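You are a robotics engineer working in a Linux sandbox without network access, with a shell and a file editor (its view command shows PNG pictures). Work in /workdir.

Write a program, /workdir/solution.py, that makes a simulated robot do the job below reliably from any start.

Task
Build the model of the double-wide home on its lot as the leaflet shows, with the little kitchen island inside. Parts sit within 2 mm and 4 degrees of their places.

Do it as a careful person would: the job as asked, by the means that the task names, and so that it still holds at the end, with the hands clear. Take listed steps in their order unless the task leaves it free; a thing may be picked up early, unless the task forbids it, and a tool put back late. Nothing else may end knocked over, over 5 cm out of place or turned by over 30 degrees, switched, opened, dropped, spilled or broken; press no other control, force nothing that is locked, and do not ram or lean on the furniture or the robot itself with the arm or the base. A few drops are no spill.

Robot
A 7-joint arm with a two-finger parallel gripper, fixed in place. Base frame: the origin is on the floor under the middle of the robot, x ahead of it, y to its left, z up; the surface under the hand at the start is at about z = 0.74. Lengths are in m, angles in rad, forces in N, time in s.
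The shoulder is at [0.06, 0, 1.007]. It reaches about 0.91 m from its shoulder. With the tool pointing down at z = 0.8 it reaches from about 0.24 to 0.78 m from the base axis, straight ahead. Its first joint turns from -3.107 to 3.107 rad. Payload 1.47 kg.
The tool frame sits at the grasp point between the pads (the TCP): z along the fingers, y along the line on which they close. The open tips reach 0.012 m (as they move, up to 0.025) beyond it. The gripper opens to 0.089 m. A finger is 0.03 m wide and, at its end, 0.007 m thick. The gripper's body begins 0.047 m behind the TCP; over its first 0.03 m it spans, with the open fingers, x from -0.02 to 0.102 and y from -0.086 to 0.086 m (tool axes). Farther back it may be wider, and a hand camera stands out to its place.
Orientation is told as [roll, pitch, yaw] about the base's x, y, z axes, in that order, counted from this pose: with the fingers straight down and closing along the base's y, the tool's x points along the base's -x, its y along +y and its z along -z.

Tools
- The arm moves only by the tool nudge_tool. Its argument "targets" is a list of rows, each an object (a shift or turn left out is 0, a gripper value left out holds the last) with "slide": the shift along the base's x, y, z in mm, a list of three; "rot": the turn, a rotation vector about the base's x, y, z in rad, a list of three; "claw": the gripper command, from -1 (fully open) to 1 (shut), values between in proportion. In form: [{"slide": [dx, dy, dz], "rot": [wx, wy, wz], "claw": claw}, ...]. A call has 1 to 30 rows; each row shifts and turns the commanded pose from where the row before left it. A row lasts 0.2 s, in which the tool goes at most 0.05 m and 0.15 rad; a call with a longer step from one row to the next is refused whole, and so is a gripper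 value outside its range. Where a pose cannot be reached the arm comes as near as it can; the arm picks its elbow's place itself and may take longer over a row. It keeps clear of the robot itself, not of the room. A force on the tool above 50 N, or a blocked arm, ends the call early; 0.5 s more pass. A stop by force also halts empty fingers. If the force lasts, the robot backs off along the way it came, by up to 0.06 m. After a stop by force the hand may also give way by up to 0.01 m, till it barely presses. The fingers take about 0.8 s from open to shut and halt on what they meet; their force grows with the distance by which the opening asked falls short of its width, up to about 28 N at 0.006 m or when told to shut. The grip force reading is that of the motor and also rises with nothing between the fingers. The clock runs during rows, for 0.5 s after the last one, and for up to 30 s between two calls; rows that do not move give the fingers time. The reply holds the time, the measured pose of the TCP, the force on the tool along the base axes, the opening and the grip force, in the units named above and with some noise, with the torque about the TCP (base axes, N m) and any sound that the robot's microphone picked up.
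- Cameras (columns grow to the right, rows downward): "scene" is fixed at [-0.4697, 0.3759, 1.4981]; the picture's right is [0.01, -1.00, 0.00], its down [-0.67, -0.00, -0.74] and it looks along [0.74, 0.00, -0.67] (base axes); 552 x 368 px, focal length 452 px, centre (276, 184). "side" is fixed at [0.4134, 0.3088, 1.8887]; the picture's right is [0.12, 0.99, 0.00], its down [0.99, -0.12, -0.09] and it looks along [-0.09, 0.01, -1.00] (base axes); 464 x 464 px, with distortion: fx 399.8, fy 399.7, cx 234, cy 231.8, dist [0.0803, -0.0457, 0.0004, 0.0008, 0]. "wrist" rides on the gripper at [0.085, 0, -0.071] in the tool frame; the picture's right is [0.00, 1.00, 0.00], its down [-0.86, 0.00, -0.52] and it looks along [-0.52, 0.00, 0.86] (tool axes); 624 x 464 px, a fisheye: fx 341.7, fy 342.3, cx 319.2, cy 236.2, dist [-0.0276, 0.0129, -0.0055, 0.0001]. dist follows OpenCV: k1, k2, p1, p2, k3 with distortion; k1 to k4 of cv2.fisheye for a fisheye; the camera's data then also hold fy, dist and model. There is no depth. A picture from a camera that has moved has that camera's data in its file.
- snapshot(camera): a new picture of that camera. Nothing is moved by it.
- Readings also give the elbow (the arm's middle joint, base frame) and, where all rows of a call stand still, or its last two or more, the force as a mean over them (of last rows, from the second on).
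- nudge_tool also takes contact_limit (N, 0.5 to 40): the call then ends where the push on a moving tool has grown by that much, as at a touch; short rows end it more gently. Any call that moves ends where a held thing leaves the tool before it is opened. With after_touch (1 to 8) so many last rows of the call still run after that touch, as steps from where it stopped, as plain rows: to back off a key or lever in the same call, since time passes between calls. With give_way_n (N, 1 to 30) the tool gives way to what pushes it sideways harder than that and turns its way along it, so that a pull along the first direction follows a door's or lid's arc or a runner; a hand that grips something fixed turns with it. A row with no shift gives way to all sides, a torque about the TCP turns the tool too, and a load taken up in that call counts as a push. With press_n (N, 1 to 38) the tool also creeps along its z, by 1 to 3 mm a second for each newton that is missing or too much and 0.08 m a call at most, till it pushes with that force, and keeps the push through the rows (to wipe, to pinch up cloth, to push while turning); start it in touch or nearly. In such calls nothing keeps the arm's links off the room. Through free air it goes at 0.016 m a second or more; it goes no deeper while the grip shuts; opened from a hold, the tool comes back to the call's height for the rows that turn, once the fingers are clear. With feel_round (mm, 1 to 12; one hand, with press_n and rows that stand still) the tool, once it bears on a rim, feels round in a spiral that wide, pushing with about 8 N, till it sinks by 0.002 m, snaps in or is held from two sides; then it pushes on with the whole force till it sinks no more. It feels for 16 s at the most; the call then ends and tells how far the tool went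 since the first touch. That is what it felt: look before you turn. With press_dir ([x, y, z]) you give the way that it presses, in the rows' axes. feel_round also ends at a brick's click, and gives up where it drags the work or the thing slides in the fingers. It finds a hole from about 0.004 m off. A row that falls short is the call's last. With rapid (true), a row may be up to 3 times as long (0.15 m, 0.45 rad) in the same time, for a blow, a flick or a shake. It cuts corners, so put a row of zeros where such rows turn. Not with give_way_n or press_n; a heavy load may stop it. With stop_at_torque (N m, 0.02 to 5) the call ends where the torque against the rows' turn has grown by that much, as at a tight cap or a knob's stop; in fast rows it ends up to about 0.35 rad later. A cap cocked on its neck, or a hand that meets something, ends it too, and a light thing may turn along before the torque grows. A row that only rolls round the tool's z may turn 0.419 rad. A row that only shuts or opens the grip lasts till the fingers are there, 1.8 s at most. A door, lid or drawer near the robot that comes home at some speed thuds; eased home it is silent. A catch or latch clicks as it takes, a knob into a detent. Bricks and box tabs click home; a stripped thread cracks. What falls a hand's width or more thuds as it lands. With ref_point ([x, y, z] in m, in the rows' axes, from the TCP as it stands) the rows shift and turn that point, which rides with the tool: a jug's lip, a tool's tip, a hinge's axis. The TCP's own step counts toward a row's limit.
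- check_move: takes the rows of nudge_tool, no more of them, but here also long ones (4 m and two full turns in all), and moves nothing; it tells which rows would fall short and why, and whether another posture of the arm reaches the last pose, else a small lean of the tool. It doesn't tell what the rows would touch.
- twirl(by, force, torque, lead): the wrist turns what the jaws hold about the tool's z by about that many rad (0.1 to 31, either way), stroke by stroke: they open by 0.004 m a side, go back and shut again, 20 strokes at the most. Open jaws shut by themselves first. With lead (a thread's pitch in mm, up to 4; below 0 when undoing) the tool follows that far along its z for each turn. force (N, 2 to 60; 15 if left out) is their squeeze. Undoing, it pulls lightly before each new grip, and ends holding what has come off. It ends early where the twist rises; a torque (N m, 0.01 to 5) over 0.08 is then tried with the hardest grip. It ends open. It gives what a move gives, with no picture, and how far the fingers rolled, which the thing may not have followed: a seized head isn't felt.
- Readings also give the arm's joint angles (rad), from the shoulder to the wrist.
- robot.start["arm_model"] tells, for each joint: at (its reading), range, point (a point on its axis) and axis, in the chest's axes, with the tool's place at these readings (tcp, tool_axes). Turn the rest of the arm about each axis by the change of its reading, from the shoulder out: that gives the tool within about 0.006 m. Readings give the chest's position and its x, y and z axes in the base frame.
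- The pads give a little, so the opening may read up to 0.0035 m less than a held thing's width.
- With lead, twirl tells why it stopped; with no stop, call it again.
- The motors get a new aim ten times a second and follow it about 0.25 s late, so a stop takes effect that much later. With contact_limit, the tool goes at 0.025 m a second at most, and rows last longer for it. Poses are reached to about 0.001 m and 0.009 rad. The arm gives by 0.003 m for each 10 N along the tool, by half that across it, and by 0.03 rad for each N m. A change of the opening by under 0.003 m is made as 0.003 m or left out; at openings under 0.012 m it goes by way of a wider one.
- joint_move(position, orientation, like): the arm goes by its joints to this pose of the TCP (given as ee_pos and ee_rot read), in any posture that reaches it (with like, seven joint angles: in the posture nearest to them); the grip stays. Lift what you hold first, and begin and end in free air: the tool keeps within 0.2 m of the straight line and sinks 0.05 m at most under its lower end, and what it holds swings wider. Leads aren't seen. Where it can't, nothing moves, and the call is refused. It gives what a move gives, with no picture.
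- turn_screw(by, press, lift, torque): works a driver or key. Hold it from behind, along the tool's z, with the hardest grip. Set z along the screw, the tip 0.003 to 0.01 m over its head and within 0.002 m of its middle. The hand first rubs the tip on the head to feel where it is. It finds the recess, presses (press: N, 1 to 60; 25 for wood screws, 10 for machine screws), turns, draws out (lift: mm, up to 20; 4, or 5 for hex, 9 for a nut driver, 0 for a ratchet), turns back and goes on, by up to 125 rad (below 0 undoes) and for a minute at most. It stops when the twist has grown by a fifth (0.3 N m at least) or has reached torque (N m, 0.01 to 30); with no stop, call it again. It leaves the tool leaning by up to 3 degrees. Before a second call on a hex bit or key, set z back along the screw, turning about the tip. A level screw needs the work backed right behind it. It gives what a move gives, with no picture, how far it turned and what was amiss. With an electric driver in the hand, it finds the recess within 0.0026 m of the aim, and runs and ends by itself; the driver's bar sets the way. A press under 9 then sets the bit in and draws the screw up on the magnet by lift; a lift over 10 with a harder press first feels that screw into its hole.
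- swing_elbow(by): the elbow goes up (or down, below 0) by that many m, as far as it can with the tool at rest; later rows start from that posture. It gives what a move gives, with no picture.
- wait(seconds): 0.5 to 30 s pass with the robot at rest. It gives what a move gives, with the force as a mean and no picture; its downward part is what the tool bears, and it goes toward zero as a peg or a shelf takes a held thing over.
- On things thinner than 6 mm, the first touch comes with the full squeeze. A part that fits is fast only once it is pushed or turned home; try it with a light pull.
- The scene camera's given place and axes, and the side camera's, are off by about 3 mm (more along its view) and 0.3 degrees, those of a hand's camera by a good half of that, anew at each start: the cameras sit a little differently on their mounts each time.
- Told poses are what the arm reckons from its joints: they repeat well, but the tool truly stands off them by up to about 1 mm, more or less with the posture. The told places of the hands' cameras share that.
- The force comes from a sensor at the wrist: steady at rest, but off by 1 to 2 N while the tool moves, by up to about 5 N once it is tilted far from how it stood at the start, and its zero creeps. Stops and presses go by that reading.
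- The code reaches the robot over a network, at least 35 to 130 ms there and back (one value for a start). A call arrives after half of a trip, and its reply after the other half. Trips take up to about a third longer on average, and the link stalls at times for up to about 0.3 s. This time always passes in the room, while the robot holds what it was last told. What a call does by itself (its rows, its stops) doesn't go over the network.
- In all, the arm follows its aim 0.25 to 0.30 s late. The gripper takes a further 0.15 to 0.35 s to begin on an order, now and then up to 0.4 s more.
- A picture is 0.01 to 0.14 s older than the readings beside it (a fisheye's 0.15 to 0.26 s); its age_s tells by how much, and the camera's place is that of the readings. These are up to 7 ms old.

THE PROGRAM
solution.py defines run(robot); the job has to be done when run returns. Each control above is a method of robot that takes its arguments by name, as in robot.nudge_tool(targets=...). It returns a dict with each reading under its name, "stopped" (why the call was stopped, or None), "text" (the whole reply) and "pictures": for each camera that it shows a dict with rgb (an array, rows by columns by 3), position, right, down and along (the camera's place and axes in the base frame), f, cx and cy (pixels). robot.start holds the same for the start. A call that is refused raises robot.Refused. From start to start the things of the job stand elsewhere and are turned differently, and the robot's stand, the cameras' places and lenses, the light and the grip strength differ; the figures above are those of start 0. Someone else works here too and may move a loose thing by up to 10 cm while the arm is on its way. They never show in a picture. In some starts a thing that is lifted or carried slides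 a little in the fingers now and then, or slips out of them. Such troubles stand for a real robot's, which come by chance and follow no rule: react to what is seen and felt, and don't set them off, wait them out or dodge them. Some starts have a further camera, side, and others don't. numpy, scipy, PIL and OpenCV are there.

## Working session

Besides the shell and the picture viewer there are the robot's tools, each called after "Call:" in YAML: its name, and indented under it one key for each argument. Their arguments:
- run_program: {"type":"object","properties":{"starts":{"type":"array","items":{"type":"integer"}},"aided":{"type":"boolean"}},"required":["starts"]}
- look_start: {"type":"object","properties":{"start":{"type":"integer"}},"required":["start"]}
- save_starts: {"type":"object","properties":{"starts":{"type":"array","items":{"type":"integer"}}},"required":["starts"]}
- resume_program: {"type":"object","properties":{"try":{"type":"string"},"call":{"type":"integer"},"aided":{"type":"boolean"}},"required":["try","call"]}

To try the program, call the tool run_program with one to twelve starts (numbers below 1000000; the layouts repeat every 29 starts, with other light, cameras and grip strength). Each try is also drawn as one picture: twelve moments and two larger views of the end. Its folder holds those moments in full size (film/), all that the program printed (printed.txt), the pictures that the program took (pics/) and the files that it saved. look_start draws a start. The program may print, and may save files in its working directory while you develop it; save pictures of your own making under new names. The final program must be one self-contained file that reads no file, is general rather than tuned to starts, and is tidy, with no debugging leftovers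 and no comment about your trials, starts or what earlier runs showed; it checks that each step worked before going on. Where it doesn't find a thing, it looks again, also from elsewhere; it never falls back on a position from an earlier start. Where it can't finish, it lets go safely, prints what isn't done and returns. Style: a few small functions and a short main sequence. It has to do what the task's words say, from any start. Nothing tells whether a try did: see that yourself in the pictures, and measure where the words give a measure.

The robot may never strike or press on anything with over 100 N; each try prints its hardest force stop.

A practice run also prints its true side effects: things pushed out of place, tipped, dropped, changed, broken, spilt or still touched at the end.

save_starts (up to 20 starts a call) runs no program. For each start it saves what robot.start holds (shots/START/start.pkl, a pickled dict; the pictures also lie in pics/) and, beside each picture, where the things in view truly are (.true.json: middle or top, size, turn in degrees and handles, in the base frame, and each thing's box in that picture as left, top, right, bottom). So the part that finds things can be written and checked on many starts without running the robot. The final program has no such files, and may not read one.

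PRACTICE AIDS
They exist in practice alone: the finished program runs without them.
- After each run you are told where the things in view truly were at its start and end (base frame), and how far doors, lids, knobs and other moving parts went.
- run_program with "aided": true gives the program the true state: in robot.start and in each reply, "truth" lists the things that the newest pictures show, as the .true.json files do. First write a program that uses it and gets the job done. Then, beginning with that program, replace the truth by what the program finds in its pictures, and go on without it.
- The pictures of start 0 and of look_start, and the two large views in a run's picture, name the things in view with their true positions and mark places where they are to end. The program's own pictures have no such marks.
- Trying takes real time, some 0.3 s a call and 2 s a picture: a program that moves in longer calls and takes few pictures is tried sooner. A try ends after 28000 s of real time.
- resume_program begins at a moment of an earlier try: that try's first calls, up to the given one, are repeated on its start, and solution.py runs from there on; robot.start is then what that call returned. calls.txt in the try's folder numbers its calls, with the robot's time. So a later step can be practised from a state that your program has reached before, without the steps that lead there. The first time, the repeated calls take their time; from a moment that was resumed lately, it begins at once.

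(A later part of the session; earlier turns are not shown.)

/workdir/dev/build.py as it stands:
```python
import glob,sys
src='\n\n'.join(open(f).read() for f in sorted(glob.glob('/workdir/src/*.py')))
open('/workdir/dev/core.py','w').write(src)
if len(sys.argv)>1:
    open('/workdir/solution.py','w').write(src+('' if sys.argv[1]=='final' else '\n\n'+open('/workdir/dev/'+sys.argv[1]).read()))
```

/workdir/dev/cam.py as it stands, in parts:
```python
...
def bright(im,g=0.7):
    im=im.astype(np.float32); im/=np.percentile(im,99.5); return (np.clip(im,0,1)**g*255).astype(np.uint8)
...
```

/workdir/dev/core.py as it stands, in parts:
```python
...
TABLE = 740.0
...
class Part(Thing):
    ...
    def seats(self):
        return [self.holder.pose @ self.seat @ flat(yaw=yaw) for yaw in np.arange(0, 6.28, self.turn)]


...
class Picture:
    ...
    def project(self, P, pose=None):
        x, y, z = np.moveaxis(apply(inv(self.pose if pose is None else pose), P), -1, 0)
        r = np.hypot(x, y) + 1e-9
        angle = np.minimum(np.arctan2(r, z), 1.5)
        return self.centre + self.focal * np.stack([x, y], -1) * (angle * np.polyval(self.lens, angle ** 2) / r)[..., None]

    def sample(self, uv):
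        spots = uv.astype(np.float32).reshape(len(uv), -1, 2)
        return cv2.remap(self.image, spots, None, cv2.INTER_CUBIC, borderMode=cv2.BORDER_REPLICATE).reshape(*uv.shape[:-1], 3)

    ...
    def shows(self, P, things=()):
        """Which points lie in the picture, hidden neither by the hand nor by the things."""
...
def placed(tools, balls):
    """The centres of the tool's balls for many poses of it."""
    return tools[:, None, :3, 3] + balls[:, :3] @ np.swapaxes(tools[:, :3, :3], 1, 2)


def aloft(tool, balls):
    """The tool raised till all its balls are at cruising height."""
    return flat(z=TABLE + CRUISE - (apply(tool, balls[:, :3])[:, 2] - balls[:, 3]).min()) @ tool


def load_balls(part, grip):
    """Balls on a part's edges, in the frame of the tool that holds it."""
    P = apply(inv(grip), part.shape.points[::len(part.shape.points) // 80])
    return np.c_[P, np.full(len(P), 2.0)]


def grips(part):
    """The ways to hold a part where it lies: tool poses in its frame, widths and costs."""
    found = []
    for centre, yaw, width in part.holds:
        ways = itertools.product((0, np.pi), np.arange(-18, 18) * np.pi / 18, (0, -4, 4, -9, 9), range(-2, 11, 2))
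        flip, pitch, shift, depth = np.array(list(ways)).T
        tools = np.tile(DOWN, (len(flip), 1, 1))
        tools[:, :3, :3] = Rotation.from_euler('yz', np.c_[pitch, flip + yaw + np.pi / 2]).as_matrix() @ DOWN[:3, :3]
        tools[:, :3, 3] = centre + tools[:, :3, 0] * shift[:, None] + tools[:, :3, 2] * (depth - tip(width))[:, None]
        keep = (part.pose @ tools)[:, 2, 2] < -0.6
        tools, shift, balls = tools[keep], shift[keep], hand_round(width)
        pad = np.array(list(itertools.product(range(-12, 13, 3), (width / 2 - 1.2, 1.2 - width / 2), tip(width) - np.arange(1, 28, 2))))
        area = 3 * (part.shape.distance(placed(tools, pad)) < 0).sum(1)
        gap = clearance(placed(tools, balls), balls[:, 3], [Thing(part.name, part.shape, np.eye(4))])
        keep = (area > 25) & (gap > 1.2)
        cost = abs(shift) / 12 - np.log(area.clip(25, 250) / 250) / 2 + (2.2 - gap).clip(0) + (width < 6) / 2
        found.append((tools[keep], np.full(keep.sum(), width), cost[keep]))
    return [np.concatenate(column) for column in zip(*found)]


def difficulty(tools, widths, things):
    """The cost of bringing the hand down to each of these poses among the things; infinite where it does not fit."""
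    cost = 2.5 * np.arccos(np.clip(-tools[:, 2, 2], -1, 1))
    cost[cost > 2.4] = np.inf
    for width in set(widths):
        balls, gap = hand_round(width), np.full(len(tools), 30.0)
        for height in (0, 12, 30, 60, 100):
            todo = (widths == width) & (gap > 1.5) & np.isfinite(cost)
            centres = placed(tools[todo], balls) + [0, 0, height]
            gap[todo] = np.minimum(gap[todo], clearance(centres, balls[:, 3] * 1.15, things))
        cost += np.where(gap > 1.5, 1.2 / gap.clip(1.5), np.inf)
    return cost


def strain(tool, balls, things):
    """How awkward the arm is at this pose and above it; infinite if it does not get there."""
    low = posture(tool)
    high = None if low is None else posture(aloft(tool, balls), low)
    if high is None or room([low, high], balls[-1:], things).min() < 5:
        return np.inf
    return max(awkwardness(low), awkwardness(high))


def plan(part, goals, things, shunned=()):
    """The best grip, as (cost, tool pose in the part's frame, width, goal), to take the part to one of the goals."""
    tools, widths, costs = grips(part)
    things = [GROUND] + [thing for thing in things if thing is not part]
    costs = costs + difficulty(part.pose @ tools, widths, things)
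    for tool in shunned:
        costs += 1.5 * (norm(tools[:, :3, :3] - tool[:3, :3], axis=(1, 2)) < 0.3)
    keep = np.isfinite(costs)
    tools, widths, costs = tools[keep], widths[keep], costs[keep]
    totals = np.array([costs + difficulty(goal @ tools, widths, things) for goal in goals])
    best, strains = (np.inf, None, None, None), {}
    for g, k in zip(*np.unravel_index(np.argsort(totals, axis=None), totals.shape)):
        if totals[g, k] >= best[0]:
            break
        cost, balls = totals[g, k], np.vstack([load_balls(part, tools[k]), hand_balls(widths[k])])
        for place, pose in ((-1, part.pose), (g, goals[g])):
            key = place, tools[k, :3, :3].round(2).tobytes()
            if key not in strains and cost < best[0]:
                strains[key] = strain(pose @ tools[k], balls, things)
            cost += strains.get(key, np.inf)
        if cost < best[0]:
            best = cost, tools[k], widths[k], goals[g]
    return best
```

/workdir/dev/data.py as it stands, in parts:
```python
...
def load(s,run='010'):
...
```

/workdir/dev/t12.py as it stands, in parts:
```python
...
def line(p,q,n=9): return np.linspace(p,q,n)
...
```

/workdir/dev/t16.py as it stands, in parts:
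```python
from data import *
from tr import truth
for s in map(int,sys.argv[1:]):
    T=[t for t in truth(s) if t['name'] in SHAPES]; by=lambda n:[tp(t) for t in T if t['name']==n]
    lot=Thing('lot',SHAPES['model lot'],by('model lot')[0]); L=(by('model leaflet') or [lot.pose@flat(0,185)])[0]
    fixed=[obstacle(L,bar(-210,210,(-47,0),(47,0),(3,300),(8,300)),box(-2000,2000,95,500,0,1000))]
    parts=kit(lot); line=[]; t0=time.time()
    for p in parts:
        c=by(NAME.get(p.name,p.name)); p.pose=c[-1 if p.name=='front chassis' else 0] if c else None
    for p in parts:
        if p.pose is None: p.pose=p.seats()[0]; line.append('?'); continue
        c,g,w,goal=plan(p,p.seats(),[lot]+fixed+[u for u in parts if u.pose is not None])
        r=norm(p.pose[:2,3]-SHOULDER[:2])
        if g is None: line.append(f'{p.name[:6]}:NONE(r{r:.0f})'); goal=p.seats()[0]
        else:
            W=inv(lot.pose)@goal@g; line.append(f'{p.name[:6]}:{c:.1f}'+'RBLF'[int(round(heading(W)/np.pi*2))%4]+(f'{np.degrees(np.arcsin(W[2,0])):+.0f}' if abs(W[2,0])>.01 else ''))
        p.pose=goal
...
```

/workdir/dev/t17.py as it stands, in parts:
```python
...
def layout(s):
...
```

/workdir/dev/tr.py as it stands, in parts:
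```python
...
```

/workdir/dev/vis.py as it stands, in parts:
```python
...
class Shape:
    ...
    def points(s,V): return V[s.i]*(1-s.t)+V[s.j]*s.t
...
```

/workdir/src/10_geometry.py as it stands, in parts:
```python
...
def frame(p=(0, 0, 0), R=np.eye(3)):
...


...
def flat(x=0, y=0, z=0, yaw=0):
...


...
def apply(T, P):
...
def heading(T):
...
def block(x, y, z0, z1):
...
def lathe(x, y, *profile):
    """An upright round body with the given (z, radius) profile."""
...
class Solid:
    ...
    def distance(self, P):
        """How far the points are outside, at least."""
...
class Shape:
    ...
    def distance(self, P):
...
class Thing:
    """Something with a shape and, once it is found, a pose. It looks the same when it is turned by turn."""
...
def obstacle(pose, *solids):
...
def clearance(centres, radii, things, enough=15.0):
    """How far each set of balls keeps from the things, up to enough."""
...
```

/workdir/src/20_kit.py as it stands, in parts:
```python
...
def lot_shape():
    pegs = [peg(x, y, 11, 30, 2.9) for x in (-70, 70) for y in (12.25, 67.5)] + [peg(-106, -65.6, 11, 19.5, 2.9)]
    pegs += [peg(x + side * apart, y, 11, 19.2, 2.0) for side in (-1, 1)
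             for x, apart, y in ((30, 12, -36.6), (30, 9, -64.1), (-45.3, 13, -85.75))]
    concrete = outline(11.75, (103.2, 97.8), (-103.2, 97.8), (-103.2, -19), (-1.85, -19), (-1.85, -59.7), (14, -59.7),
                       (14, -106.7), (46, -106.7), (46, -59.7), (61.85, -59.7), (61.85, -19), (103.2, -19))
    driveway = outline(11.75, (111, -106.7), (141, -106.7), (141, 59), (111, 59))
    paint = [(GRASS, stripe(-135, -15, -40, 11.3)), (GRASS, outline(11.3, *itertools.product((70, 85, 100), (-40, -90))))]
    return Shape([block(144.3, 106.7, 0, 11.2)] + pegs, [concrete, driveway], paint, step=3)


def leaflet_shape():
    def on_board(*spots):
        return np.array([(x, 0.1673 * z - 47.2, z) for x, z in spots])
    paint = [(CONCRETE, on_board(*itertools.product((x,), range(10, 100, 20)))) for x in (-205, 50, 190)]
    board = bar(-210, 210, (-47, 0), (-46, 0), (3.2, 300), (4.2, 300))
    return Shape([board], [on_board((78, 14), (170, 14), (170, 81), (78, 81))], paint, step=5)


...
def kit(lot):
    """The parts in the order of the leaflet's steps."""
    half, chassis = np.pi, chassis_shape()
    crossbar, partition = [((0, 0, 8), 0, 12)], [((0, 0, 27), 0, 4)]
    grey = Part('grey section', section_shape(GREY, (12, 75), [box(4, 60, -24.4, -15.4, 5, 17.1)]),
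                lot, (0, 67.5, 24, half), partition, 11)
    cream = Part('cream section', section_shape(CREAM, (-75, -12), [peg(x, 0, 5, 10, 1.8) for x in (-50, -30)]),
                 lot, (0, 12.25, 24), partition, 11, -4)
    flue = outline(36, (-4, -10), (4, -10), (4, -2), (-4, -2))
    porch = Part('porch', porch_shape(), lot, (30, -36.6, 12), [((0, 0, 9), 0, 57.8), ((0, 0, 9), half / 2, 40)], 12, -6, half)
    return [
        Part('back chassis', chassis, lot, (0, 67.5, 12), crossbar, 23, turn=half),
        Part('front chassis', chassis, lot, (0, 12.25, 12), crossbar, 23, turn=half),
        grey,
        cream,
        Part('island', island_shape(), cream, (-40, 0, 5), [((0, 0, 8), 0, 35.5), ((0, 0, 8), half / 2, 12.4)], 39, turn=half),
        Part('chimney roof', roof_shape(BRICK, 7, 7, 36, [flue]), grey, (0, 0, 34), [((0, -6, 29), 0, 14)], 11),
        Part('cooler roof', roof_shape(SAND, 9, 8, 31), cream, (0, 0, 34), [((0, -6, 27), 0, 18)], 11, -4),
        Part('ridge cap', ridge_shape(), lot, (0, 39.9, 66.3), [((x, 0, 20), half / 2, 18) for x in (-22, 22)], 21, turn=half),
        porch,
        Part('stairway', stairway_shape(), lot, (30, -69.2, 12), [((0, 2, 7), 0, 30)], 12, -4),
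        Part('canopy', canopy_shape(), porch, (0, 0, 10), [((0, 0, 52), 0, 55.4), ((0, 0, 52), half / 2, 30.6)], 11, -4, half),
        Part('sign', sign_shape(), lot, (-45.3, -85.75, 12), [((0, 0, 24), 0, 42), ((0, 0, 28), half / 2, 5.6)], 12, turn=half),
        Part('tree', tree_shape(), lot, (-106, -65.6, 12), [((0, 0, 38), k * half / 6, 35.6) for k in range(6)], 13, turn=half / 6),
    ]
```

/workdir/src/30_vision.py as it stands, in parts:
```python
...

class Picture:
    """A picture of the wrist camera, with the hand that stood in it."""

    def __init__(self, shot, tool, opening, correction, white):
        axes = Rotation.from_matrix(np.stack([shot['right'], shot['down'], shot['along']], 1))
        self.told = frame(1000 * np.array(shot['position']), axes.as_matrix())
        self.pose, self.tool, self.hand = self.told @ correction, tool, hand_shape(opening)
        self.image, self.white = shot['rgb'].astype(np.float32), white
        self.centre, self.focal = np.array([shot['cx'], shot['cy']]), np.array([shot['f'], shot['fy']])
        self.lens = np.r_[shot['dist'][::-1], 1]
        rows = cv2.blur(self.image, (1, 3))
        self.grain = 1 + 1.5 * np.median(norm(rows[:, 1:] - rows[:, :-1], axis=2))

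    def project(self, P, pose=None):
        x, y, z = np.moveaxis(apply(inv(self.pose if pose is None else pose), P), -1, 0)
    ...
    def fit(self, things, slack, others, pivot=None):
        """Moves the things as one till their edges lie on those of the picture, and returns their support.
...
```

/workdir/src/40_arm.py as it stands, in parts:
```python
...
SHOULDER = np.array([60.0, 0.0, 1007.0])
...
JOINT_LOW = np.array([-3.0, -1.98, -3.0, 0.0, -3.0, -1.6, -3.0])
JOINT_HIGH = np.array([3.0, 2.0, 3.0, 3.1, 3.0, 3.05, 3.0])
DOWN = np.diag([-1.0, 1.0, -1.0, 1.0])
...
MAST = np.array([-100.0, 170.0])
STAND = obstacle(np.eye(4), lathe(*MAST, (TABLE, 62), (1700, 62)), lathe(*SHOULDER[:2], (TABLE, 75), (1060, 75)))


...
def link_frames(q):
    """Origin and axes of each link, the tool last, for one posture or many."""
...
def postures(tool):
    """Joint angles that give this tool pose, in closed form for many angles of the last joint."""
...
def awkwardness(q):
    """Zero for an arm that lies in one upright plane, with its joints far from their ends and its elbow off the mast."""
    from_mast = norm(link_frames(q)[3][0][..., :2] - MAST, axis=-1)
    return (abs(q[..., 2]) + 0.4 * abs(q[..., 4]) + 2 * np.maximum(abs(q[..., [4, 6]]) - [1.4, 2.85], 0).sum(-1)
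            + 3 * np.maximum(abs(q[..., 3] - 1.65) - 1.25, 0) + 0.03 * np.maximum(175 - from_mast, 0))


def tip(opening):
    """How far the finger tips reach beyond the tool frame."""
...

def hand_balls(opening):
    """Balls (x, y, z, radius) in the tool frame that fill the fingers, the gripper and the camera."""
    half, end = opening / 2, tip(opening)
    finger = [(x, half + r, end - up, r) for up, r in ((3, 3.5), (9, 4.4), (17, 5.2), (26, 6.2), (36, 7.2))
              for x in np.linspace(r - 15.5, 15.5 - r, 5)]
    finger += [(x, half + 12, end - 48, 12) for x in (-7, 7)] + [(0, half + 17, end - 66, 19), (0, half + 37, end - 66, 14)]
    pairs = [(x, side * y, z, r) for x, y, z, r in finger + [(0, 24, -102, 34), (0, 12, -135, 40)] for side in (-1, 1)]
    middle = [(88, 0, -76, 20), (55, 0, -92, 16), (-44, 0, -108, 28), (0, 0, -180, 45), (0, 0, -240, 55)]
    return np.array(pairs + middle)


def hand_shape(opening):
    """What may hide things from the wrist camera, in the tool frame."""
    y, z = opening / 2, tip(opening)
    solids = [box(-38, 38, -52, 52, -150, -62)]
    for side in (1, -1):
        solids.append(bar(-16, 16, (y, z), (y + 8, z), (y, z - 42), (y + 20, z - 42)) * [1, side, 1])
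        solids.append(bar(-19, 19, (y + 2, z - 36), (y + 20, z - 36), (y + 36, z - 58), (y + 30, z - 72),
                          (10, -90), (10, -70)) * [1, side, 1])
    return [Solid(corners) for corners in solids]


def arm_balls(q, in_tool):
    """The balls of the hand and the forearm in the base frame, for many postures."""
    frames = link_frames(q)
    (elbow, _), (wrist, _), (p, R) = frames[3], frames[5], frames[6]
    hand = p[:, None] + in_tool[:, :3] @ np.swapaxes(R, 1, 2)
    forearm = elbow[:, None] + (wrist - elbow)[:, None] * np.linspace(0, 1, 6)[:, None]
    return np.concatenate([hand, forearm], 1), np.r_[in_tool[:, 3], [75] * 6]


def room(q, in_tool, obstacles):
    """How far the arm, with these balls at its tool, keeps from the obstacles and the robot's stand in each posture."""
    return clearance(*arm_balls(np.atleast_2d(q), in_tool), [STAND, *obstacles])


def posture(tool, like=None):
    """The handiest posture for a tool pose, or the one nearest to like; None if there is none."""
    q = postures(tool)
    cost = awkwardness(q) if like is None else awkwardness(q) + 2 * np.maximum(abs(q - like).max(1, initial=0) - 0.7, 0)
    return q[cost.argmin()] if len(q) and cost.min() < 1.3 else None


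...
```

```bash
cd /workdir && export OMP_NUM_THREADS=1 OPENBLAS_NUM_THREADS=1 && python3 - <<'E'
s=open('src/40_arm.py').read()
s=s.replace("""STAND = obstacle(np.eye(4), lathe(*MAST, (TABLE, 62), (1700, 62)), lathe(*SHOULDER[:2], (TABLE, 75), (1060, 75)))
""","""POLE = obstacle(np.eye(4), lathe(*MAST, (TABLE, 62), (1700, 62)))
COLUMN = obstacle(np.eye(4), lathe(*SHOULDER[:2], (TABLE, 72), (1060, 72)))
""")
old=s[s.index('def arm_balls('):s.index('def posture(tool')]
new='''def room(q, in_tool, obstacles):
    """How far the forearm and these balls at the tool keep from the obstacles and the robot's stand in each posture."""
    frames = link_frames(np.atleast_2d(q))
    (elbow, _), (wrist, _), (p, R) = frames[3], frames[5], frames[6]
    hand = p[:, None] + in_tool[:, :3] @ np.swapaxes(R, 1, 2)
    forearm = elbow[:, None] + (wrist - elbow)[:, None] * np.linspace(0, 1, 6)[:, None]
    return np.minimum(clearance(hand, in_tool[:, 3], [POLE, COLUMN, *obstacles]), clearance(forearm, 72, [POLE, *obstacles]))


'''
s=s.replace(old,new)
s=s.replace("""    from_mast = norm(link_frames(q)[3][0][..., :2] - MAST, axis=-1)
    return (abs(q[..., 2]) + 0.4 * abs(q[..., 4]) + 2 * np.maximum(abs(q[..., [4, 6]]) - [1.4, 2.85], 0).sum(-1)
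            + 3 * np.maximum(abs(q[..., 3] - 1.65) - 1.25, 0) + 0.03 * np.maximum(175 - from_mast, 0))
""","""    from_mast = norm(link_frames(q)[3][0][..., :2] - MAST, axis=-1)
    return (abs(q[..., 2]) + 0.4 * abs(q[..., 4]) + 2 * np.maximum(abs(q[..., [4, 6]]) - [1.4, 2.85], 0).sum(-1)
            + 3 * np.maximum(abs(q[..., 3] - 1.65) - 1.25, 0) + 0.03 * np.maximum(175 - from_mast, 0))
""")
open('src/40_arm.py','w').write(s)
s=open('src/20_kit.py').read()
s=s.replace("[((0, 2, 7), 0, 30)], 12, -4)","[((0, 2, 7), 0, 30), ((0, 0, 4), half / 2, 23.8)], 12, -4)")
open('src/20_kit.py','w').write(s)
E
python3 dev/build.py; python3 - <<'E'
import sys; sys.path.insert(0,'/workdir/dev')
from t17 import *
for r in (170,190,215,250,300):
  for side in (0,np.pi,np.pi/2):
    tool=flat(60+r,0,760,side+np.pi)@DOWN; q=postures(tool); 
    if not len(q): print(r,side,None); continue
    a=awkwardness(q); k=a.argmin(); print(r,round(side,1),q[k],a[k].round(2),room(q[k],hand_balls(40),[]).round())
E
cat dev/kin.py | head -40; python3 -c "
import pickle; s=pickle.load(open('shots/0/start.pkl','rb')); print([(j['range']) for j in s['arm_model']['joints']] if 'joints' in s['arm_model'] else s['arm_model'])"
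```

```text
170 0 [-1.8  -1.27  1.51  3.   -1.68 -1.28  1.49] 3.03 [15.]
170 3.1 [-1.8  -1.26  1.51  3.   -1.68 -1.27 -1.65] 3.04 [-10.]
170 1.6 [-1.8  -1.36  1.53  3.   -1.64 -1.37 -0.09] 2.98 [15.]
190 0 [-1.83 -1.37  1.54  2.93 -1.64 -1.38  1.53] 2.77 [15.]
190 3.1 [-1.83 -1.35  1.54  2.93 -1.65 -1.36 -1.61] 2.78 [10.]
190 1.6 [-1.82 -1.26  1.53  2.93 -1.68 -1.28 -0.03] 2.84 [15.]
215 0 [ 0.56 -0.45 -0.85  3.1  -0.79  0.48  0.49] 1.76 [15.]
215 3.1 [ 0.57 -0.45 -0.85  3.1  -0.79  0.48 -2.65] 1.76 [15.]
215 1.6 [ 0.55 -0.44 -0.84  3.1  -0.77  0.47 -1.09] 1.74 [15.]
250 0 [ 0.02 -0.22 -0.02  3.02 -0.02  0.34  0.01] 0.4 [15.]
250 3.1 [-0.27 -0.23  0.35  3.02  0.23  0.35  2.99] 1.08 [15.]
250 1.6 [ 0.   -0.22 -0.    3.02 -0.    0.34 -1.57] 0.37 [15.]
300 0 [-0.08 -0.06  0.08  2.86  0.01  0.35 -0.01] 0.09 [15.]
300 3.1 [ 0.86 -0.09 -0.91  2.85 -0.22  0.36 -2.99] 1.28 [15.]
300 1.6 [ 0.01 -0.06 -0.01  2.86 -0.    0.35 -1.57] 0.01 [15.]
import numpy as np
from scipy.spatial.transform import Rotation as Rot
SHOULDER=np.array([.06,0,1.007])
LINKS=[(0,0,0),(-90,0,0),(90,0,.293),(90,.0525,0),(90,.0775,.3425),(90,0,0),(-90,.076,.247)]
LO=np.array([-3.054,-2.024,-3.054,-.052,-3.054,-1.658,-3.054]);HI=np.array([3.054,2.059,3.054,3.159,3.054,3.106,3.054])
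def rx(a):
    c,s=np.cos(a),np.sin(a); o=np.ones_like(c); z=0*o
    return np.stack([o,z,z,z,c,-s,z,s,c],-1).reshape(*np.shape(a),3,3)
def rz(a):
    c,s=np.cos(a),np.sin(a); o=np.ones_like(c); z=0*o
    return np.stack([c,-s,z,s,c,z,z,z,o],-1).reshape(*np.shape(a),3,3)
def fk(q):
    q=np.array(q,float); q[...,3]=np.pi-q[...,3]
    R=np.eye(3); p=SHOULDER; out=[]
    for i,(al,a,d) in enumerate(LINKS):
        p=p+R[...,0]*a; R=R@rx(np.radians(al))@rz(q[...,i]); p=p+R[...,2]*d; out.append((p,R))
    return out
def wrap(a): return (a+np.pi)%(2*np.pi)-np.pi
def ik(p,R,q7):
    q7=np.tile(q7,2); side=np.repeat([1,-1],len(q7)//2)
    R6=R@np.swapaxes(rx(-np.pi/2)@rz(q7),1,2)
    W=p-.247*R[:,2]-.076*R6[:,:,0]
    v=np.einsum('nji,nj->ni',R6,SHOULDER-W)
    a,b=np.hypot(.0525,.293),np.hypot(.0775,.3425)
    with np.errstate(invalid='ignore'):
        q4=np.arccos((a*a+b*b-(v*v).sum(1))/(2*a*b))-np.arctan2(.0525,.293)-np.arctan2(.0775,.3425)
        v5=(rz(-q4)@[-.0525,-.293,0]-[.0775,-.3425,0])@rx(np.pi/2)
        q6=np.arcsin(v5[:,2]/np.hypot(v[:,0],v[:,1])); q6=np.where(side>0,q6,np.pi-q6)-np.arctan2(v[:,1],v[:,0])
    R56=rx(np.pi/2)@rz(q6); u=np.einsum('nij,nj->ni',R56,v)
    q5=np.arctan2(v5[:,1],v5[:,0])-np.arctan2(u[:,1],u[:,0])
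    R3=R6@np.swapaxes(rx(np.pi/2)@rz(q4)@rx(np.pi/2)@rz(q5)@R56,1,2)
    q1=np.arctan2(R3[:,1,2],R3[:,0,2]); q2=np.arccos(np.clip(R3[:,2,2],-1,1)); q3=np.arctan2(R3[:,2,1],-R3[:,2,0])
    q=np.concatenate([np.stack([q1+k*np.pi,q2*(1-2*k),q3+k*np.pi,np.pi-q4,q5,q6,q7],1) for k in (0,1)])
    q=wrap(q)
    return q[((q>LO+.03)&(q<HI-.03)).all(1)]
if __name__=='__main__':
    import pickle,time
    R0=np.diag([-1.,1,-1])
    L=[l['read'] for l in pickle.load(open('../runs/006_start11/log.pkl','rb'))][:14]+[pickle.load(open(f'../shots/{s}/start.pkl','rb')) for s in range(6)]
    for r in L:
{'at': [1.38527, -0.95766, -0.77248, 2.18812, -0.61523, 1.71548, -2.36841], 'range': [[-3.05433, 3.05433], [-2.02458, 2.05949], [-3.05433, 3.05433], [-0.05236, 3.15905], [-3.05433, 3.05433], [-1.65806, 3.10669], [-3.05433, 3.05433]], 'point': [[0.06, 0.0, 0.0], [0.06, 0.0, 0.0], [0.0158, -0.2355, 0.1686], [0.0558, -0.221, 0.1994], [0.3232, -0.0228, 0.3115], [0.3232, -0.0228, 0.3115], [0.3776, 0.0302, 0.2145]], 'axis': [[0.0, 0.0, 1.0], [-0.9828, 0.1844, 0.0], [-0.1508, -0.8038, 0.5755], [-0.6298, 0.5268, 0.5708], [0.7086, 0.6907, 0.1444], [-0.6979, 0.7162, -0.0003], [0.0004, -0.0001, -1.0]], 'slides': [False, False, False, False, False, False, False], 'tcp': [0.3777, 0.0302, 0.0647], 'tool_axes': [[-1.0, 0.0006, -0.0004], [0.0006, 1.0, -0.0001], [0.0004, -0.0001, -1.0]]}
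```

```bash
cd /workdir && export OMP_NUM_THREADS=1 OPENBLAS_NUM_THREADS=1 && python3 - <<'E'
s=open('src/40_arm.py').read()
s=s.replace("JOINT_HIGH = np.array([3.0, 2.0, 3.0, 3.1, 3.0, 3.05, 3.0])","JOINT_HIGH = np.array([3.0, 2.0, 3.0, 3.11, 3.0, 3.05, 3.0])")
s=s.replace("cost.min() < 1.3 else None","cost.min() < 3 else None")
open('src/40_arm.py','w').write(s)
s=open('src/30_vision.py').read()
s=s.replace('''class Picture:
    """A picture of the wrist camera, with the hand that stood in it."""

    def __init__(self, shot, tool, opening, correction, white):
        axes = Rotation.from_matrix(np.stack([shot['right'], shot['down'], shot['along']], 1))
        self.told = frame(1000 * np.array(shot['position']), axes.as_matrix())
''','''def camera_pose(shot):
    axes = Rotation.from_matrix(np.stack([shot['right'], shot['down'], shot['along']], 1))
    return frame(1000 * np.array(shot['position']), axes.as_matrix())


class Picture:
    """A picture of the wrist camera, with the hand that stood in it."""

    def __init__(self, shot, tool, opening, correction, white):
        self.told = camera_pose(shot)
''')
open('src/30_vision.py','w').write(s)
s=open('src/20_kit.py').read()
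s=s.replace("[concrete, driveway], paint, step=3)","[concrete, driveway], paint, step=3, sure=0.6)")
s=s.replace("paint, step=5)","paint, step=5, sure=0.55)")
open('src/20_kit.py','w').write(s)
E
cat > src/50_plan.py <<'E'
# ---------------------------------------------------------------- choosing a grip

SPARE = 10.0
CRUISE = 115.0


def slab(height):
    """The table with a layer of this height on it."""
    return obstacle(flat(z=TABLE), block(2000, 2000, -100, height))


def placed(tools, balls):
    """The centres of the tool's balls for many poses of it."""
    return tools[:, None, :3, 3] + balls[:, :3] @ np.swapaxes(tools[:, :3, :3], 1, 2)


def aloft(tool, balls):
    """The tool raised till all its balls are at cruising height."""
    return flat(z=TABLE + CRUISE - (apply(tool, balls[:, :3])[:, 2] - balls[:, 3]).min()) @ tool


def load_balls(part, grip):
    """Balls on a part's edges, in the frame of the tool that holds it."""
    P = apply(inv(grip), part.shape.points[::len(part.shape.points) // 80])
    return np.c_[P, np.full(len(P), 2.0)]


def grips(part):
    """The ways to hold a part where it lies: tool poses in its frame, widths and costs."""
    found = []
    for centre, yaw, width in part.holds:
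        ways = itertools.product((0, np.pi), np.arange(-18, 18) * np.pi / 18, (0, -4, 4, -9, 9), range(-2, 11, 2))
        flip, pitch, shift, depth = np.array(list(ways)).T
        tools = np.tile(DOWN, (len(flip), 1, 1))
        tools[:, :3, :3] = Rotation.from_euler('yz', np.c_[pitch, flip + yaw + np.pi / 2]).as_matrix() @ DOWN[:3, :3]
        tools[:, :3, 3] = centre + tools[:, :3, 0] * shift[:, None] + tools[:, :3, 2] * (depth - tip(width))[:, None]
        keep = (part.pose @ tools)[:, 2, 2] < -0.6
        tools, shift, balls = tools[keep], shift[keep], hand_balls(width + SPARE, width + 5)
        pad = np.array(list(itertools.product(range(-12, 13, 3), (width / 2 - 1.2, 1.2 - width / 2), tip(width) - np.arange(1, 28, 2))))
        area = 3 * (part.shape.distance(placed(tools, pad)) < 0).sum(1)
        gap = clearance(placed(tools, balls), balls[:, 3], [Thing(part.name, part.shape, np.eye(4))])
        keep = (area > 25) & (gap > 1.2)
        cost = abs(shift) / 12 - np.log(area.clip(25, 250) / 250) / 2 + (2.2 - gap).clip(0) + (width < 6) / 2
        found.append((tools[keep], np.full(keep.sum(), width), cost[keep]))
    return [np.concatenate(column) for column in zip(*found)]


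def difficulty(tools, widths, things):
    """The cost of bringing the hand down to each of these poses among the things; infinite where it does not fit."""
    cost = 2.5 * np.arccos(np.clip(-tools[:, 2, 2], -1, 1))
    gap = np.where(cost < 2.4, 15.0, 0)
    for width in set(widths):
        balls = hand_balls(width + SPARE, width + 5)
        for height in (0, 12, 30, 60, 100):
            todo = (widths == width) & (gap > 1)
            if todo.any():
                centres = placed(tools[todo], balls) + [0, 0, height]
                gap[todo] = np.minimum(gap[todo], clearance(centres, balls[:, 3] * 1.15, things))
    return cost + np.where(gap > 1, 1.2 / gap.clip(1), np.inf)


def strain(tool, balls, things):
    """How awkward the arm is at this pose and above it; infinite if it does not get there."""
    low = posture(tool)
    high = None if low is None else posture(aloft(tool, balls), low)
    if high is None or room([low, high], balls[-1:], things).min() < 5 or room([low, high], balls, []).min() < 8:
        return np.inf
    return max(awkwardness(low), awkwardness(high))


def plan(part, goals, things, shunned=()):
    """The best grip, as (cost, tool pose in the part's frame, width, goal), to take the part to one of the goals."""
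    tools, widths, costs = grips(part)
    things = [slab(0)] + [thing for thing in things if thing is not part]
    costs = costs + difficulty(part.pose @ tools, widths, things)
    for tool in shunned:
        costs += 1.5 * (norm(tools[:, :3, :3] - tool[:3, :3], axis=(1, 2)) < 0.3)
    keep = np.isfinite(costs)
    tools, widths, costs = tools[keep], widths[keep], costs[keep]
    totals = np.array([costs + difficulty(goal @ tools, widths, things) for goal in goals])
    best, strains = (np.inf, None, None, None), {}
    for g, k in zip(*np.unravel_index(np.argsort(totals, axis=None), totals.shape)):
        if totals[g, k] >= best[0]:
            break
        cost = totals[g, k]
        for place, pose in ((-1, part.pose), (g, goals[g])):
            key = place, tools[k, :3, :3].round(2).tobytes()
            if key not in strains and cost < best[0]:
                strains[key] = strain(pose @ tools[k], np.vstack([load_balls(part, tools[k]), hand_balls(widths[k])]), things)
            cost += strains.get(key, np.inf)
        if cost < best[0]:
            best = cost, tools[k], widths[k], goals[g]
    return best
E
python3 - <<'E'
s=open('/workdir/src/40_arm.py').read()
old=s[s.index('def hand_balls('):s.index('def hand_shape(')]
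new='''def hand_balls(*openings):
    """Balls (x, y, z, radius) in the tool frame that fill the fingers at these openings, the gripper and the camera."""
    side = [(0, 24, -102, 34), (0, 12, -135, 40)]
    for opening in openings:
        half, end = opening / 2, tip(opening)
        side += [(x, half + r, end - up, r) for up, r in ((3, 3.5), (9, 4.4), (17, 5.2), (26, 6.2), (36, 7.2))
                 for x in np.linspace(r - 15.5, 15.5 - r, 5)]
        side += [(x, half + 12, end - 48, 12) for x in (-7, 7)] + [(0, half + 17, end - 66, 19), (0, half + 37, end - 66, 14)]
    middle = [(88, 0, -76, 20), (55, 0, -92, 16), (-44, 0, -108, 28), (0, 0, -180, 45), (0, 0, -240, 55)]
    return np.vstack([side, np.array(side) * [1, -1, 1, 1], middle])


'''
open('/workdir/src/40_arm.py','w').write(s.replace(old,new))
E
python3 dev/build.py; sed -i 's/GROUND/slab(0)/' dev/t17.py
(python3 dev/t16.py $(seq 0 14) > /tmp/a.txt 2>&1 & python3 dev/t16.py $(seq 15 28) > /tmp/b.txt 2>&1; wait; cat /tmp/a.txt /tmp/b.txt)
```

```text
0 13s back c:2.3F front :0.8B grey s:2.4B+10 cream :0.9B island:NONE(r757) chimne:1.7F cooler:1.4B+10 ridge :1.8R porch:1.6B stairw:2.2B canopy:5.3F-30 sign:1.4B tree:0.2L
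1 12s back c:1.0F front :0.8F grey s:0.8F cream :0.8B island:1.4B chimne:0.5F cooler:1.5B ridge :0.8R porch:1.7F stairw:2.7F canopy:0.9F sign:2.0B-10 tree:0.9R
2 13s back c:1.3F front :0.7B grey s:1.4B cream :0.9B island:1.4B chimne:1.0F cooler:1.1B ridge :1.1L porch:4.2B+20 stairw:2.3B canopy:1.0L sign:0.7R tree:0.2B
3 14s back c:2.3F front :0.7B grey s:2.5F cream :0.8B island:2.3B+10 chimne:1.7F cooler:1.2B ridge :0.8R porch:1.5B stairw:NONE(r660) canopy:3.6L-20 sign:2.1B-10 tree:0.2B
4 16s back c:2.3F front :0.8B grey s:1.8B+10 cream :0.8B island:NONE(r806) chimne:1.6B+10 cooler:0.8B ridge :0.9L porch:1.6B stairw:2.2B canopy:2.2L-10 sign:0.7L tree:0.2B
5 10s back c:1.9F front :0.7B grey s:2.2B+10 cream :0.7B island:4.1B-20 chimne:1.5F cooler:1.5B+10 ridge :1.0R porch:1.6B stairw:3.4B+10 canopy:NONE(r593) sign:0.7L tree:1.2B+10
6 9s back c:1.4F front :0.8B grey s:2.0F cream :0.8B island:1.4B chimne:1.6F cooler:0.6B ridge :0.9R porch:1.5B stairw:5.4F-10 canopy:NONE(r572) sign:1.0L tree:0.2B
7 14s back c:1.0F front :0.7B grey s:1.0F cream :0.7B island:1.4F chimne:0.7F cooler:0.7B ridge :1.2L porch:4.7F-10 stairw:4.2F+10 canopy:0.9B sign:2.0F+10 tree:0.4B
8 7s back c:2.1F front :0.8B grey s:2.1B+10 cream :0.8B island:NONE(r698) chimne:1.4B+10 cooler:0.8B ridge :0.9R porch:1.6F-10 stairw:NONE(r727) canopy:1.0L sign:0.7L tree:2.2B-20
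9 5s back c:1.5F front :0.7B grey s:1.4F cream :0.7B island:1.9B chimne:1.8F-10 cooler:0.7B ridge :0.9L porch:1.7B+10 stairw:2.4B canopy:1.6B-10 sign:0.7L tree:1.3B-10
10 5s back c:1.7F front :1.0B grey s:1.6F cream :0.7B island:1.5B chimne:1.7B+10 cooler:0.6B ridge :0.8R porch:1.4F stairw:NONE(r669) canopy:NONE(r586) sign:1.0L tree:1.2B-10
11 11s back c:2.4F front :0.9B grey s:2.3F cream :0.9B island:1.4B chimne:1.5F cooler:0.8B ridge :0.9L porch:1.5B stairw:NONE(r736) canopy:0.8R sign:3.6L+20 tree:1.1B+10
12 9s back c:0.7F front :0.8F grey s:1.2F cream :1.6F island:NONE(r730) chimne:0.4F cooler:0.6F ridge :0.8L porch:NONE(r689) stairw:NONE(r742) canopy:2.7L-10 sign:0.7R tree:0.2B
13 10s back c:1.4F front :1.1B grey s:1.4F cream :0.8B island:1.5B chimne:1.5B+10 cooler:0.6B ridge :0.8R porch:NONE(r595) stairw:2.5B canopy:2.2L-10 sign:0.9L tree:0.2B
14 11s back c:1.6F front :1.6B grey s:1.2B cream :0.7B island:1.4B chimne:0.9B cooler:0.6B ridge :0.8L porch:NONE(r616) stairw:2.6B canopy:0.6B sign:1.0R tree:0.2B
15 5s back c:1.8F front :0.7B grey s:1.7B cream :0.7B island:1.7B chimne:1.2B cooler:1.5B+10 ridge :1.0L porch:4.2F-20 stairw:2.2B canopy:0.9R sign:0.7L tree:1.4F-10
16 6s back c:1.3F front :1.3B grey s:1.1F cream :0.9B island:1.4B chimne:0.6F cooler:0.6B ridge :0.9L porch:1.3F stairw:2.5F canopy:2.4F-20 sign:0.7L tree:1.4F-10
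17 7s back c:2.3B+10 front :0.7B grey s:1.7B+10 cream :0.7B island:4.0B-20 chimne:1.7B cooler:1.0B ridge :1.9R porch:1.5B stairw:NONE(r636) canopy:0.7B sign:1.8L-10 tree:0.4F
18 11s back c:0.9F front :1.0B grey s:0.8F cream :0.8B island:NONE(r780) chimne:1.0F cooler:0.6B ridge :0.9L porch:NONE(r714) stairw:4.9B+10 canopy:1.5F sign:1.0B tree:0.2B
19 6s back c:2.0F front :1.3B grey s:1.4F cream :0.8B island:1.4B chimne:1.1F cooler:1.1B ridge :0.8L porch:4.5F-10 stairw:4.8F canopy:1.1B sign:3.3L-20 tree:2.2B-20
20 9s back c:1.8F front :0.8B grey s:1.7B+10 cream :0.8B island:2.3B+10 chimne:1.4B+10 cooler:0.6B ridge :0.8R porch:3.7B+20 stairw:2.7B canopy:2.1B-10 sign:1.1R tree:0.3B
21 22s back c:2.0F front :0.7B grey s:1.9B+10 cream :0.8B island:2.0B chimne:1.5B+10 cooler:0.8B ridge :2.3R+10 porch:1.4B stairw:NONE(r622) canopy:1.7L sign:1.7L+10 tree:0.2B
22 11s back c:1.9F front :1.0B grey s:2.1F cream :1.1B island:NONE(r718) chimne:1.6F cooler:0.9B ridge :1.0L porch:6.6B+40 stairw:2.3B canopy:0.6B sign:0.7L tree:0.3R
23 6s back c:0.9F front :0.8B grey s:1.1F cream :0.9B island:1.5B chimne:0.4F cooler:0.8B ridge :0.8L porch:1.8F stairw:NONE(r517) canopy:1.1F sign:2.2F+10 tree:1.9F+10
24 8s back c:2.2F front :0.8B grey s:1.9B+10 cream :1.0B island:NONE(r740) chimne:1.4B+10 cooler:1.0B ridge :1.1L porch:1.6B+10 stairw:3.5B+10 canopy:0.5B sign:0.7L tree:1.2B-10
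25 6s back c:1.5F front :1.8B grey s:1.6F cream :0.8B island:1.4B chimne:1.4B+10 cooler:1.2F ridge :0.8L porch:NONE(r559) stairw:2.6B canopy:1.6B-10 sign:1.0L tree:0.8B
26 11s back c:2.1F front :0.8B grey s:2.3B+10 cream :1.0B island:4.7B-20 chimne:1.5B+10 cooler:0.7B ridge :1.0L porch:1.8B+10 stairw:NONE(r762) canopy:2.2L-10 sign:0.7R tree:0.2B
27 10s back c:1.6F front :0.8B grey s:1.8F cream :0.8B island:NONE(r762) chimne:1.3F cooler:0.7B ridge :0.8R porch:1.5B stairw:NONE(r782) canopy:NONE(r693) sign:1.7R+10 tree:0.2R
28 10s back c:1.0F front :1.0B grey s:0.9F cream :0.8B island:NONE(r757) chimne:0.7F cooler:0.6B ridge :0.9L porch:NONE(r663) stairw:NONE(r711) canopy:0.5B sign:0.8L tree:0.2R
```

```bash
cd /workdir && export OMP_NUM_THREADS=1 OPENBLAS_NUM_THREADS=1 && cat > dev/t19.py <<'E'
from t17 import *
for a in sys.argv[1:]:
    s,name=a.split(':'); lot,fixed,parts=layout(int(s))
    for p in parts:
        if p.name.startswith(name): break
        p.pose=p.seats()[0]
    things=[lot]+fixed+[u for u in parts if u.pose is not None and u is not p]
    o=[]
    for label,T in (('all',things),('fixed',fixed),('nowall',things[:1]+things[2:])):
        c,g,w,_=plan(p,[p.pose],T); o.append(f'{label}:'+('NONE' if g is None else f'{c/2:.1f} w{w:.0f} {np.degrees(np.arcsin(g[2,0])):+.0f}'))
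    L=inv(fixed[0].pose)@p.pose; print(a,L[:2,3].round(),np.degrees(heading(L)).round(),'r',norm(p.pose[:2,3]-SHOULDER[:2]).round(),*o)
E
python3 dev/t19.py 0:isl 3:sta 4:isl 8:isl 8:sta 10:sta 10:can 11:sta 12:isl 12:por 12:sta 13:por 14:por 17:sta 18:isl 18:por 21:sta 22:isl 22:por 23:sta 24:isl 25:por 26:sta 27:isl 27:sta 27:can 28:isl 28:por 28:sta
```

```text
0:isl [-480.    2.] -57.0 r 757.0 all:0.9 w12 +10 fixed:0.9 w12 +10 nowall:0.9 w12 +10
3:sta [-265.   -7.] 1.0 r 660.0 all:2.1 w24 -20 fixed:2.1 w24 -20 nowall:0.5 w24 +0
4:isl [-440.   21.] -128.0 r 806.0 all:2.3 w36 -30 fixed:2.3 w36 -30 nowall:2.3 w36 -30
8:isl [-271.   46.] -135.0 r 698.0 all:1.6 w12 -20 fixed:1.6 w12 -20 nowall:0.4 w12 +0
8:sta [-427.  -16.] -65.0 r 727.0 all:1.1 w24 +10 fixed:1.1 w24 +10 nowall:1.1 w24 +10
10:sta [-330.   27.] -161.0 r 669.0 all:1.0 w24 +0 fixed:1.0 w24 +0 nowall:0.5 w24 +0
10:can [241.  22.] 97.0 r 586.0 all:NONE fixed:NONE nowall:0.1 w55 +0
11:sta [-414.  -12.] 133.0 r 736.0 all:1.1 w24 +10 fixed:1.1 w24 +10 nowall:1.1 w24 +10
12:isl [-432.  -80.] 148.0 r 730.0 all:0.9 w12 +10 fixed:0.9 w12 +10 nowall:0.9 w12 +10
12:por [-269.   -5.] 30.0 r 689.0 all:0.8 w40 -10 fixed:0.8 w40 -10 nowall:0.2 w58 +0
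12:sta [-352.    4.] -116.0 r 742.0 all:1.1 w30 +10 fixed:1.1 w30 +10 nowall:1.1 w30 +10
13:por [-255.  -19.] 0.0 r 595.0 all:1.3 w40 -20 fixed:1.3 w40 -20 nowall:0.2 w58 +0
14:por [-293.  -12.] -4.0 r 616.0 all:0.8 w40 -10 fixed:0.8 w40 -10 nowall:0.2 w58 +0
17:sta [-246.  -40.] 153.0 r 636.0 all:1.2 w24 +10 fixed:1.2 w24 +10 nowall:0.5 w24 +0
18:isl [-409.   -2.] -26.0 r 780.0 all:1.5 w12 -20 fixed:1.5 w12 -20 nowall:1.5 w12 -20
18:por [-302.   10.] 80.0 r 714.0 all:0.8 w40 -10 fixed:0.8 w40 -10 nowall:0.7 w58 -10
21:sta [-254.  -16.] 131.0 r 622.0 all:1.6 w30 -10 fixed:1.6 w30 -10 nowall:0.5 w24 +0
22:isl [-260.   35.] 177.0 r 718.0 all:NONE fixed:NONE nowall:0.9 w12 -10
22:por [-271.  -15.] -1.0 r 681.0 all:3.4 w58 +40 fixed:3.4 w58 +40 nowall:0.2 w40 +0
23:sta [-268.    3.] -177.0 r 517.0 all:2.1 w24 -20 fixed:2.1 w24 -20 nowall:0.5 w24 +0
24:isl [-358.   44.] -78.0 r 740.0 all:1.1 w12 -10 fixed:1.1 w12 -10 nowall:0.9 w12 +10
25:por [-259.  -30.] -4.0 r 559.0 all:1.2 w40 -10 fixed:1.2 w40 -10 nowall:0.2 w58 +0
26:sta [-389.  -10.] -19.0 r 762.0 all:2.0 w24 -20 fixed:2.0 w24 -20 nowall:2.0 w24 -20
27:isl [-402.  -22.] -88.0 r 762.0 all:1.5 w12 -20 fixed:1.5 w12 -20 nowall:1.5 w12 -20
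27:sta [-453.  -35.] 170.0 r 782.0 all:2.4 w30 -30 fixed:2.4 w30 -30 nowall:2.4 w30 -30
27:can [262.   8.] 100.0 r 693.0 all:3.3 w31 +40 fixed:3.3 w31 +40 nowall:0.1 w31 +0
28:isl [-417.   -9.] -17.0 r 757.0 all:1.5 w12 -20 fixed:1.5 w12 -20 nowall:1.5 w12 -20
28:por [-262.    7.] -9.0 r 663.0 all:NONE fixed:NONE nowall:0.2 w58 +0
28:sta [-351.   -7.] -96.0 r 711.0 all:0.6 w30 +0 fixed:0.6 w30 +0 nowall:0.6 w30 +0
```

```bash
cd /workdir && export OMP_NUM_THREADS=1 OPENBLAS_NUM_THREADS=1 && python3 - <<'E'
import sys; sys.path.insert(0,'dev')
from data import *
ims=[]
for s,ks in ((29,(0,5,7)),(43,(0,5,7))):
    pics,T=load(s); L=[t for t in T if t.name=='model leaflet'][0].pose
    for k in ks:
        p=pics[k]; im=C.bright(p.image[...,::-1],.6).copy()
        for y,col in ((47,(0,255,0)),(95,(0,0,255)),(150,(255,0,0))):
            for u in p.project(apply(L,np.linspace((-700,y,0),(700,y,0),71))): cv2.circle(im,tuple(u.round().astype(int)),1,col,-1)
        ims.append(im)
cv2.imwrite('view/a.png',np.vstack([np.hstack(ims[:3]),np.hstack(ims[3:])]))
E
```

```text
(no output)
```

View /workdir/view/a.png

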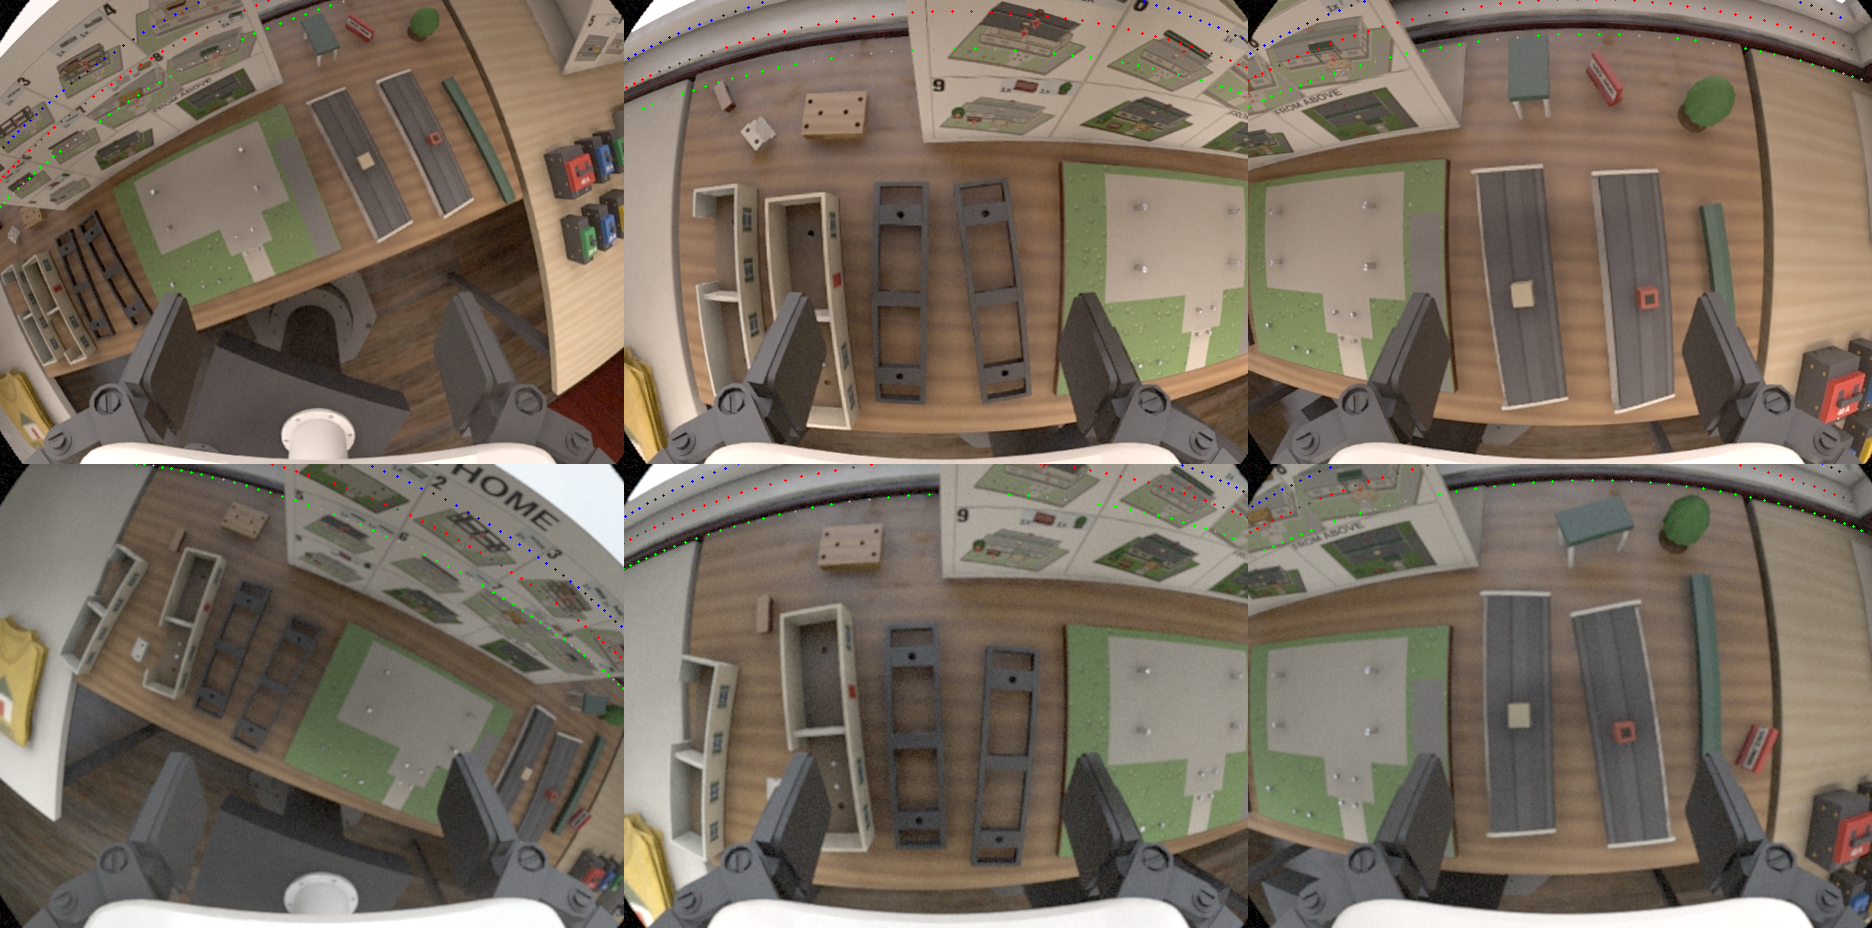

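```bash
cd /workdir && export OMP_NUM_THREADS=1 OPENBLAS_NUM_THREADS=1 && python3 - <<'E'
import sys; sys.path.insert(0,'dev')
from data import *
import json
rows=[]
for s in (29,43,55):
    pics,T=load(s); L=[t for t in T if t.name=='model leaflet'][0].pose
    print(s,'leaflet',L[:3,3],np.degrees(heading(L)))
    ys,zs=np.meshgrid(np.arange(0,400.),np.arange(400,-150,-1.)); acc=np.zeros(ys.shape+(3,),np.float32); n=0
    for k,p in enumerate(pics):
        eye=apply(inv(L),p.pose[:3,3]); 
        for x in (-380,-330,330,380):
            P=apply(L,np.dstack([0*ys+x,ys,zs])); ok=p.shows(P.reshape(-1,3)).reshape(ys.shape)
            if ok.mean()<.2 or abs(eye[0]-x)>420: continue
            g=p.sample(p.project(P)).mean(2); g=np.log(g+20); e=np.hypot(cv2.Sobel(g,cv2.CV_32F,1,0),cv2.Sobel(g,cv2.CV_32F,0,1))*ok
            ch=0 if k==0 else 1 if k<len(pics)-4 else 2
            acc[...,ch]=np.maximum(acc[...,ch],e)
        print(k,eye.round())
    im=(acc*500).clip(0,255).astype(np.uint8)
    for y in (50,100,150,200,250): cv2.line(im,(y,0),(y,8),(255,255,255))
    cv2.line(im,(0,400),(60,400),(255,255,255)); rows.append(im)
cv2.imwrite('view/a.png',cv2.resize(np.hstack(rows),None,fx=1.5,fy=1.5))
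E
```

```text
29 leaflet [443. 441. 740.] -43.99999999999999
0 [ 195. -197.  464.]
1 [  48. -309.  237.]
2 [ -28. -177.  258.]
3 [ 132. -183.  258.]
4 [  52. -180.  270.]
5 [-196. -131.  290.]
6 [-387. -105.  290.]
7 [ 303. -148.  290.]
8 [ 464. -134.  290.]
43 leaflet [589.  42. 740.] -89.99999999999999
0 [-122. -141.  464.]
1 [  32. -334.  237.]
2 [ -43. -201.  258.]
3 [ 116. -207.  258.]
4 [  37. -205.  270.]
5 [-212. -155.  290.]
6 [-400. -129.  290.]
7 [ 287. -173.  291.]
8 [ 448. -159.  289.]
55 leaflet [392. 498. 740.] -43.99999999999999
0 [ 273. -202.  464.]
1 [  82. -325.  237.]
2 [  -3. -197.  258.]
3 [ 157. -192.  258.]
4 [  77. -195.  270.]
5 [-175. -164.  290.]
6 [-364. -150.  290.]
7 [ 325. -146.  290.]
8 [ 484. -120.  289.]
```

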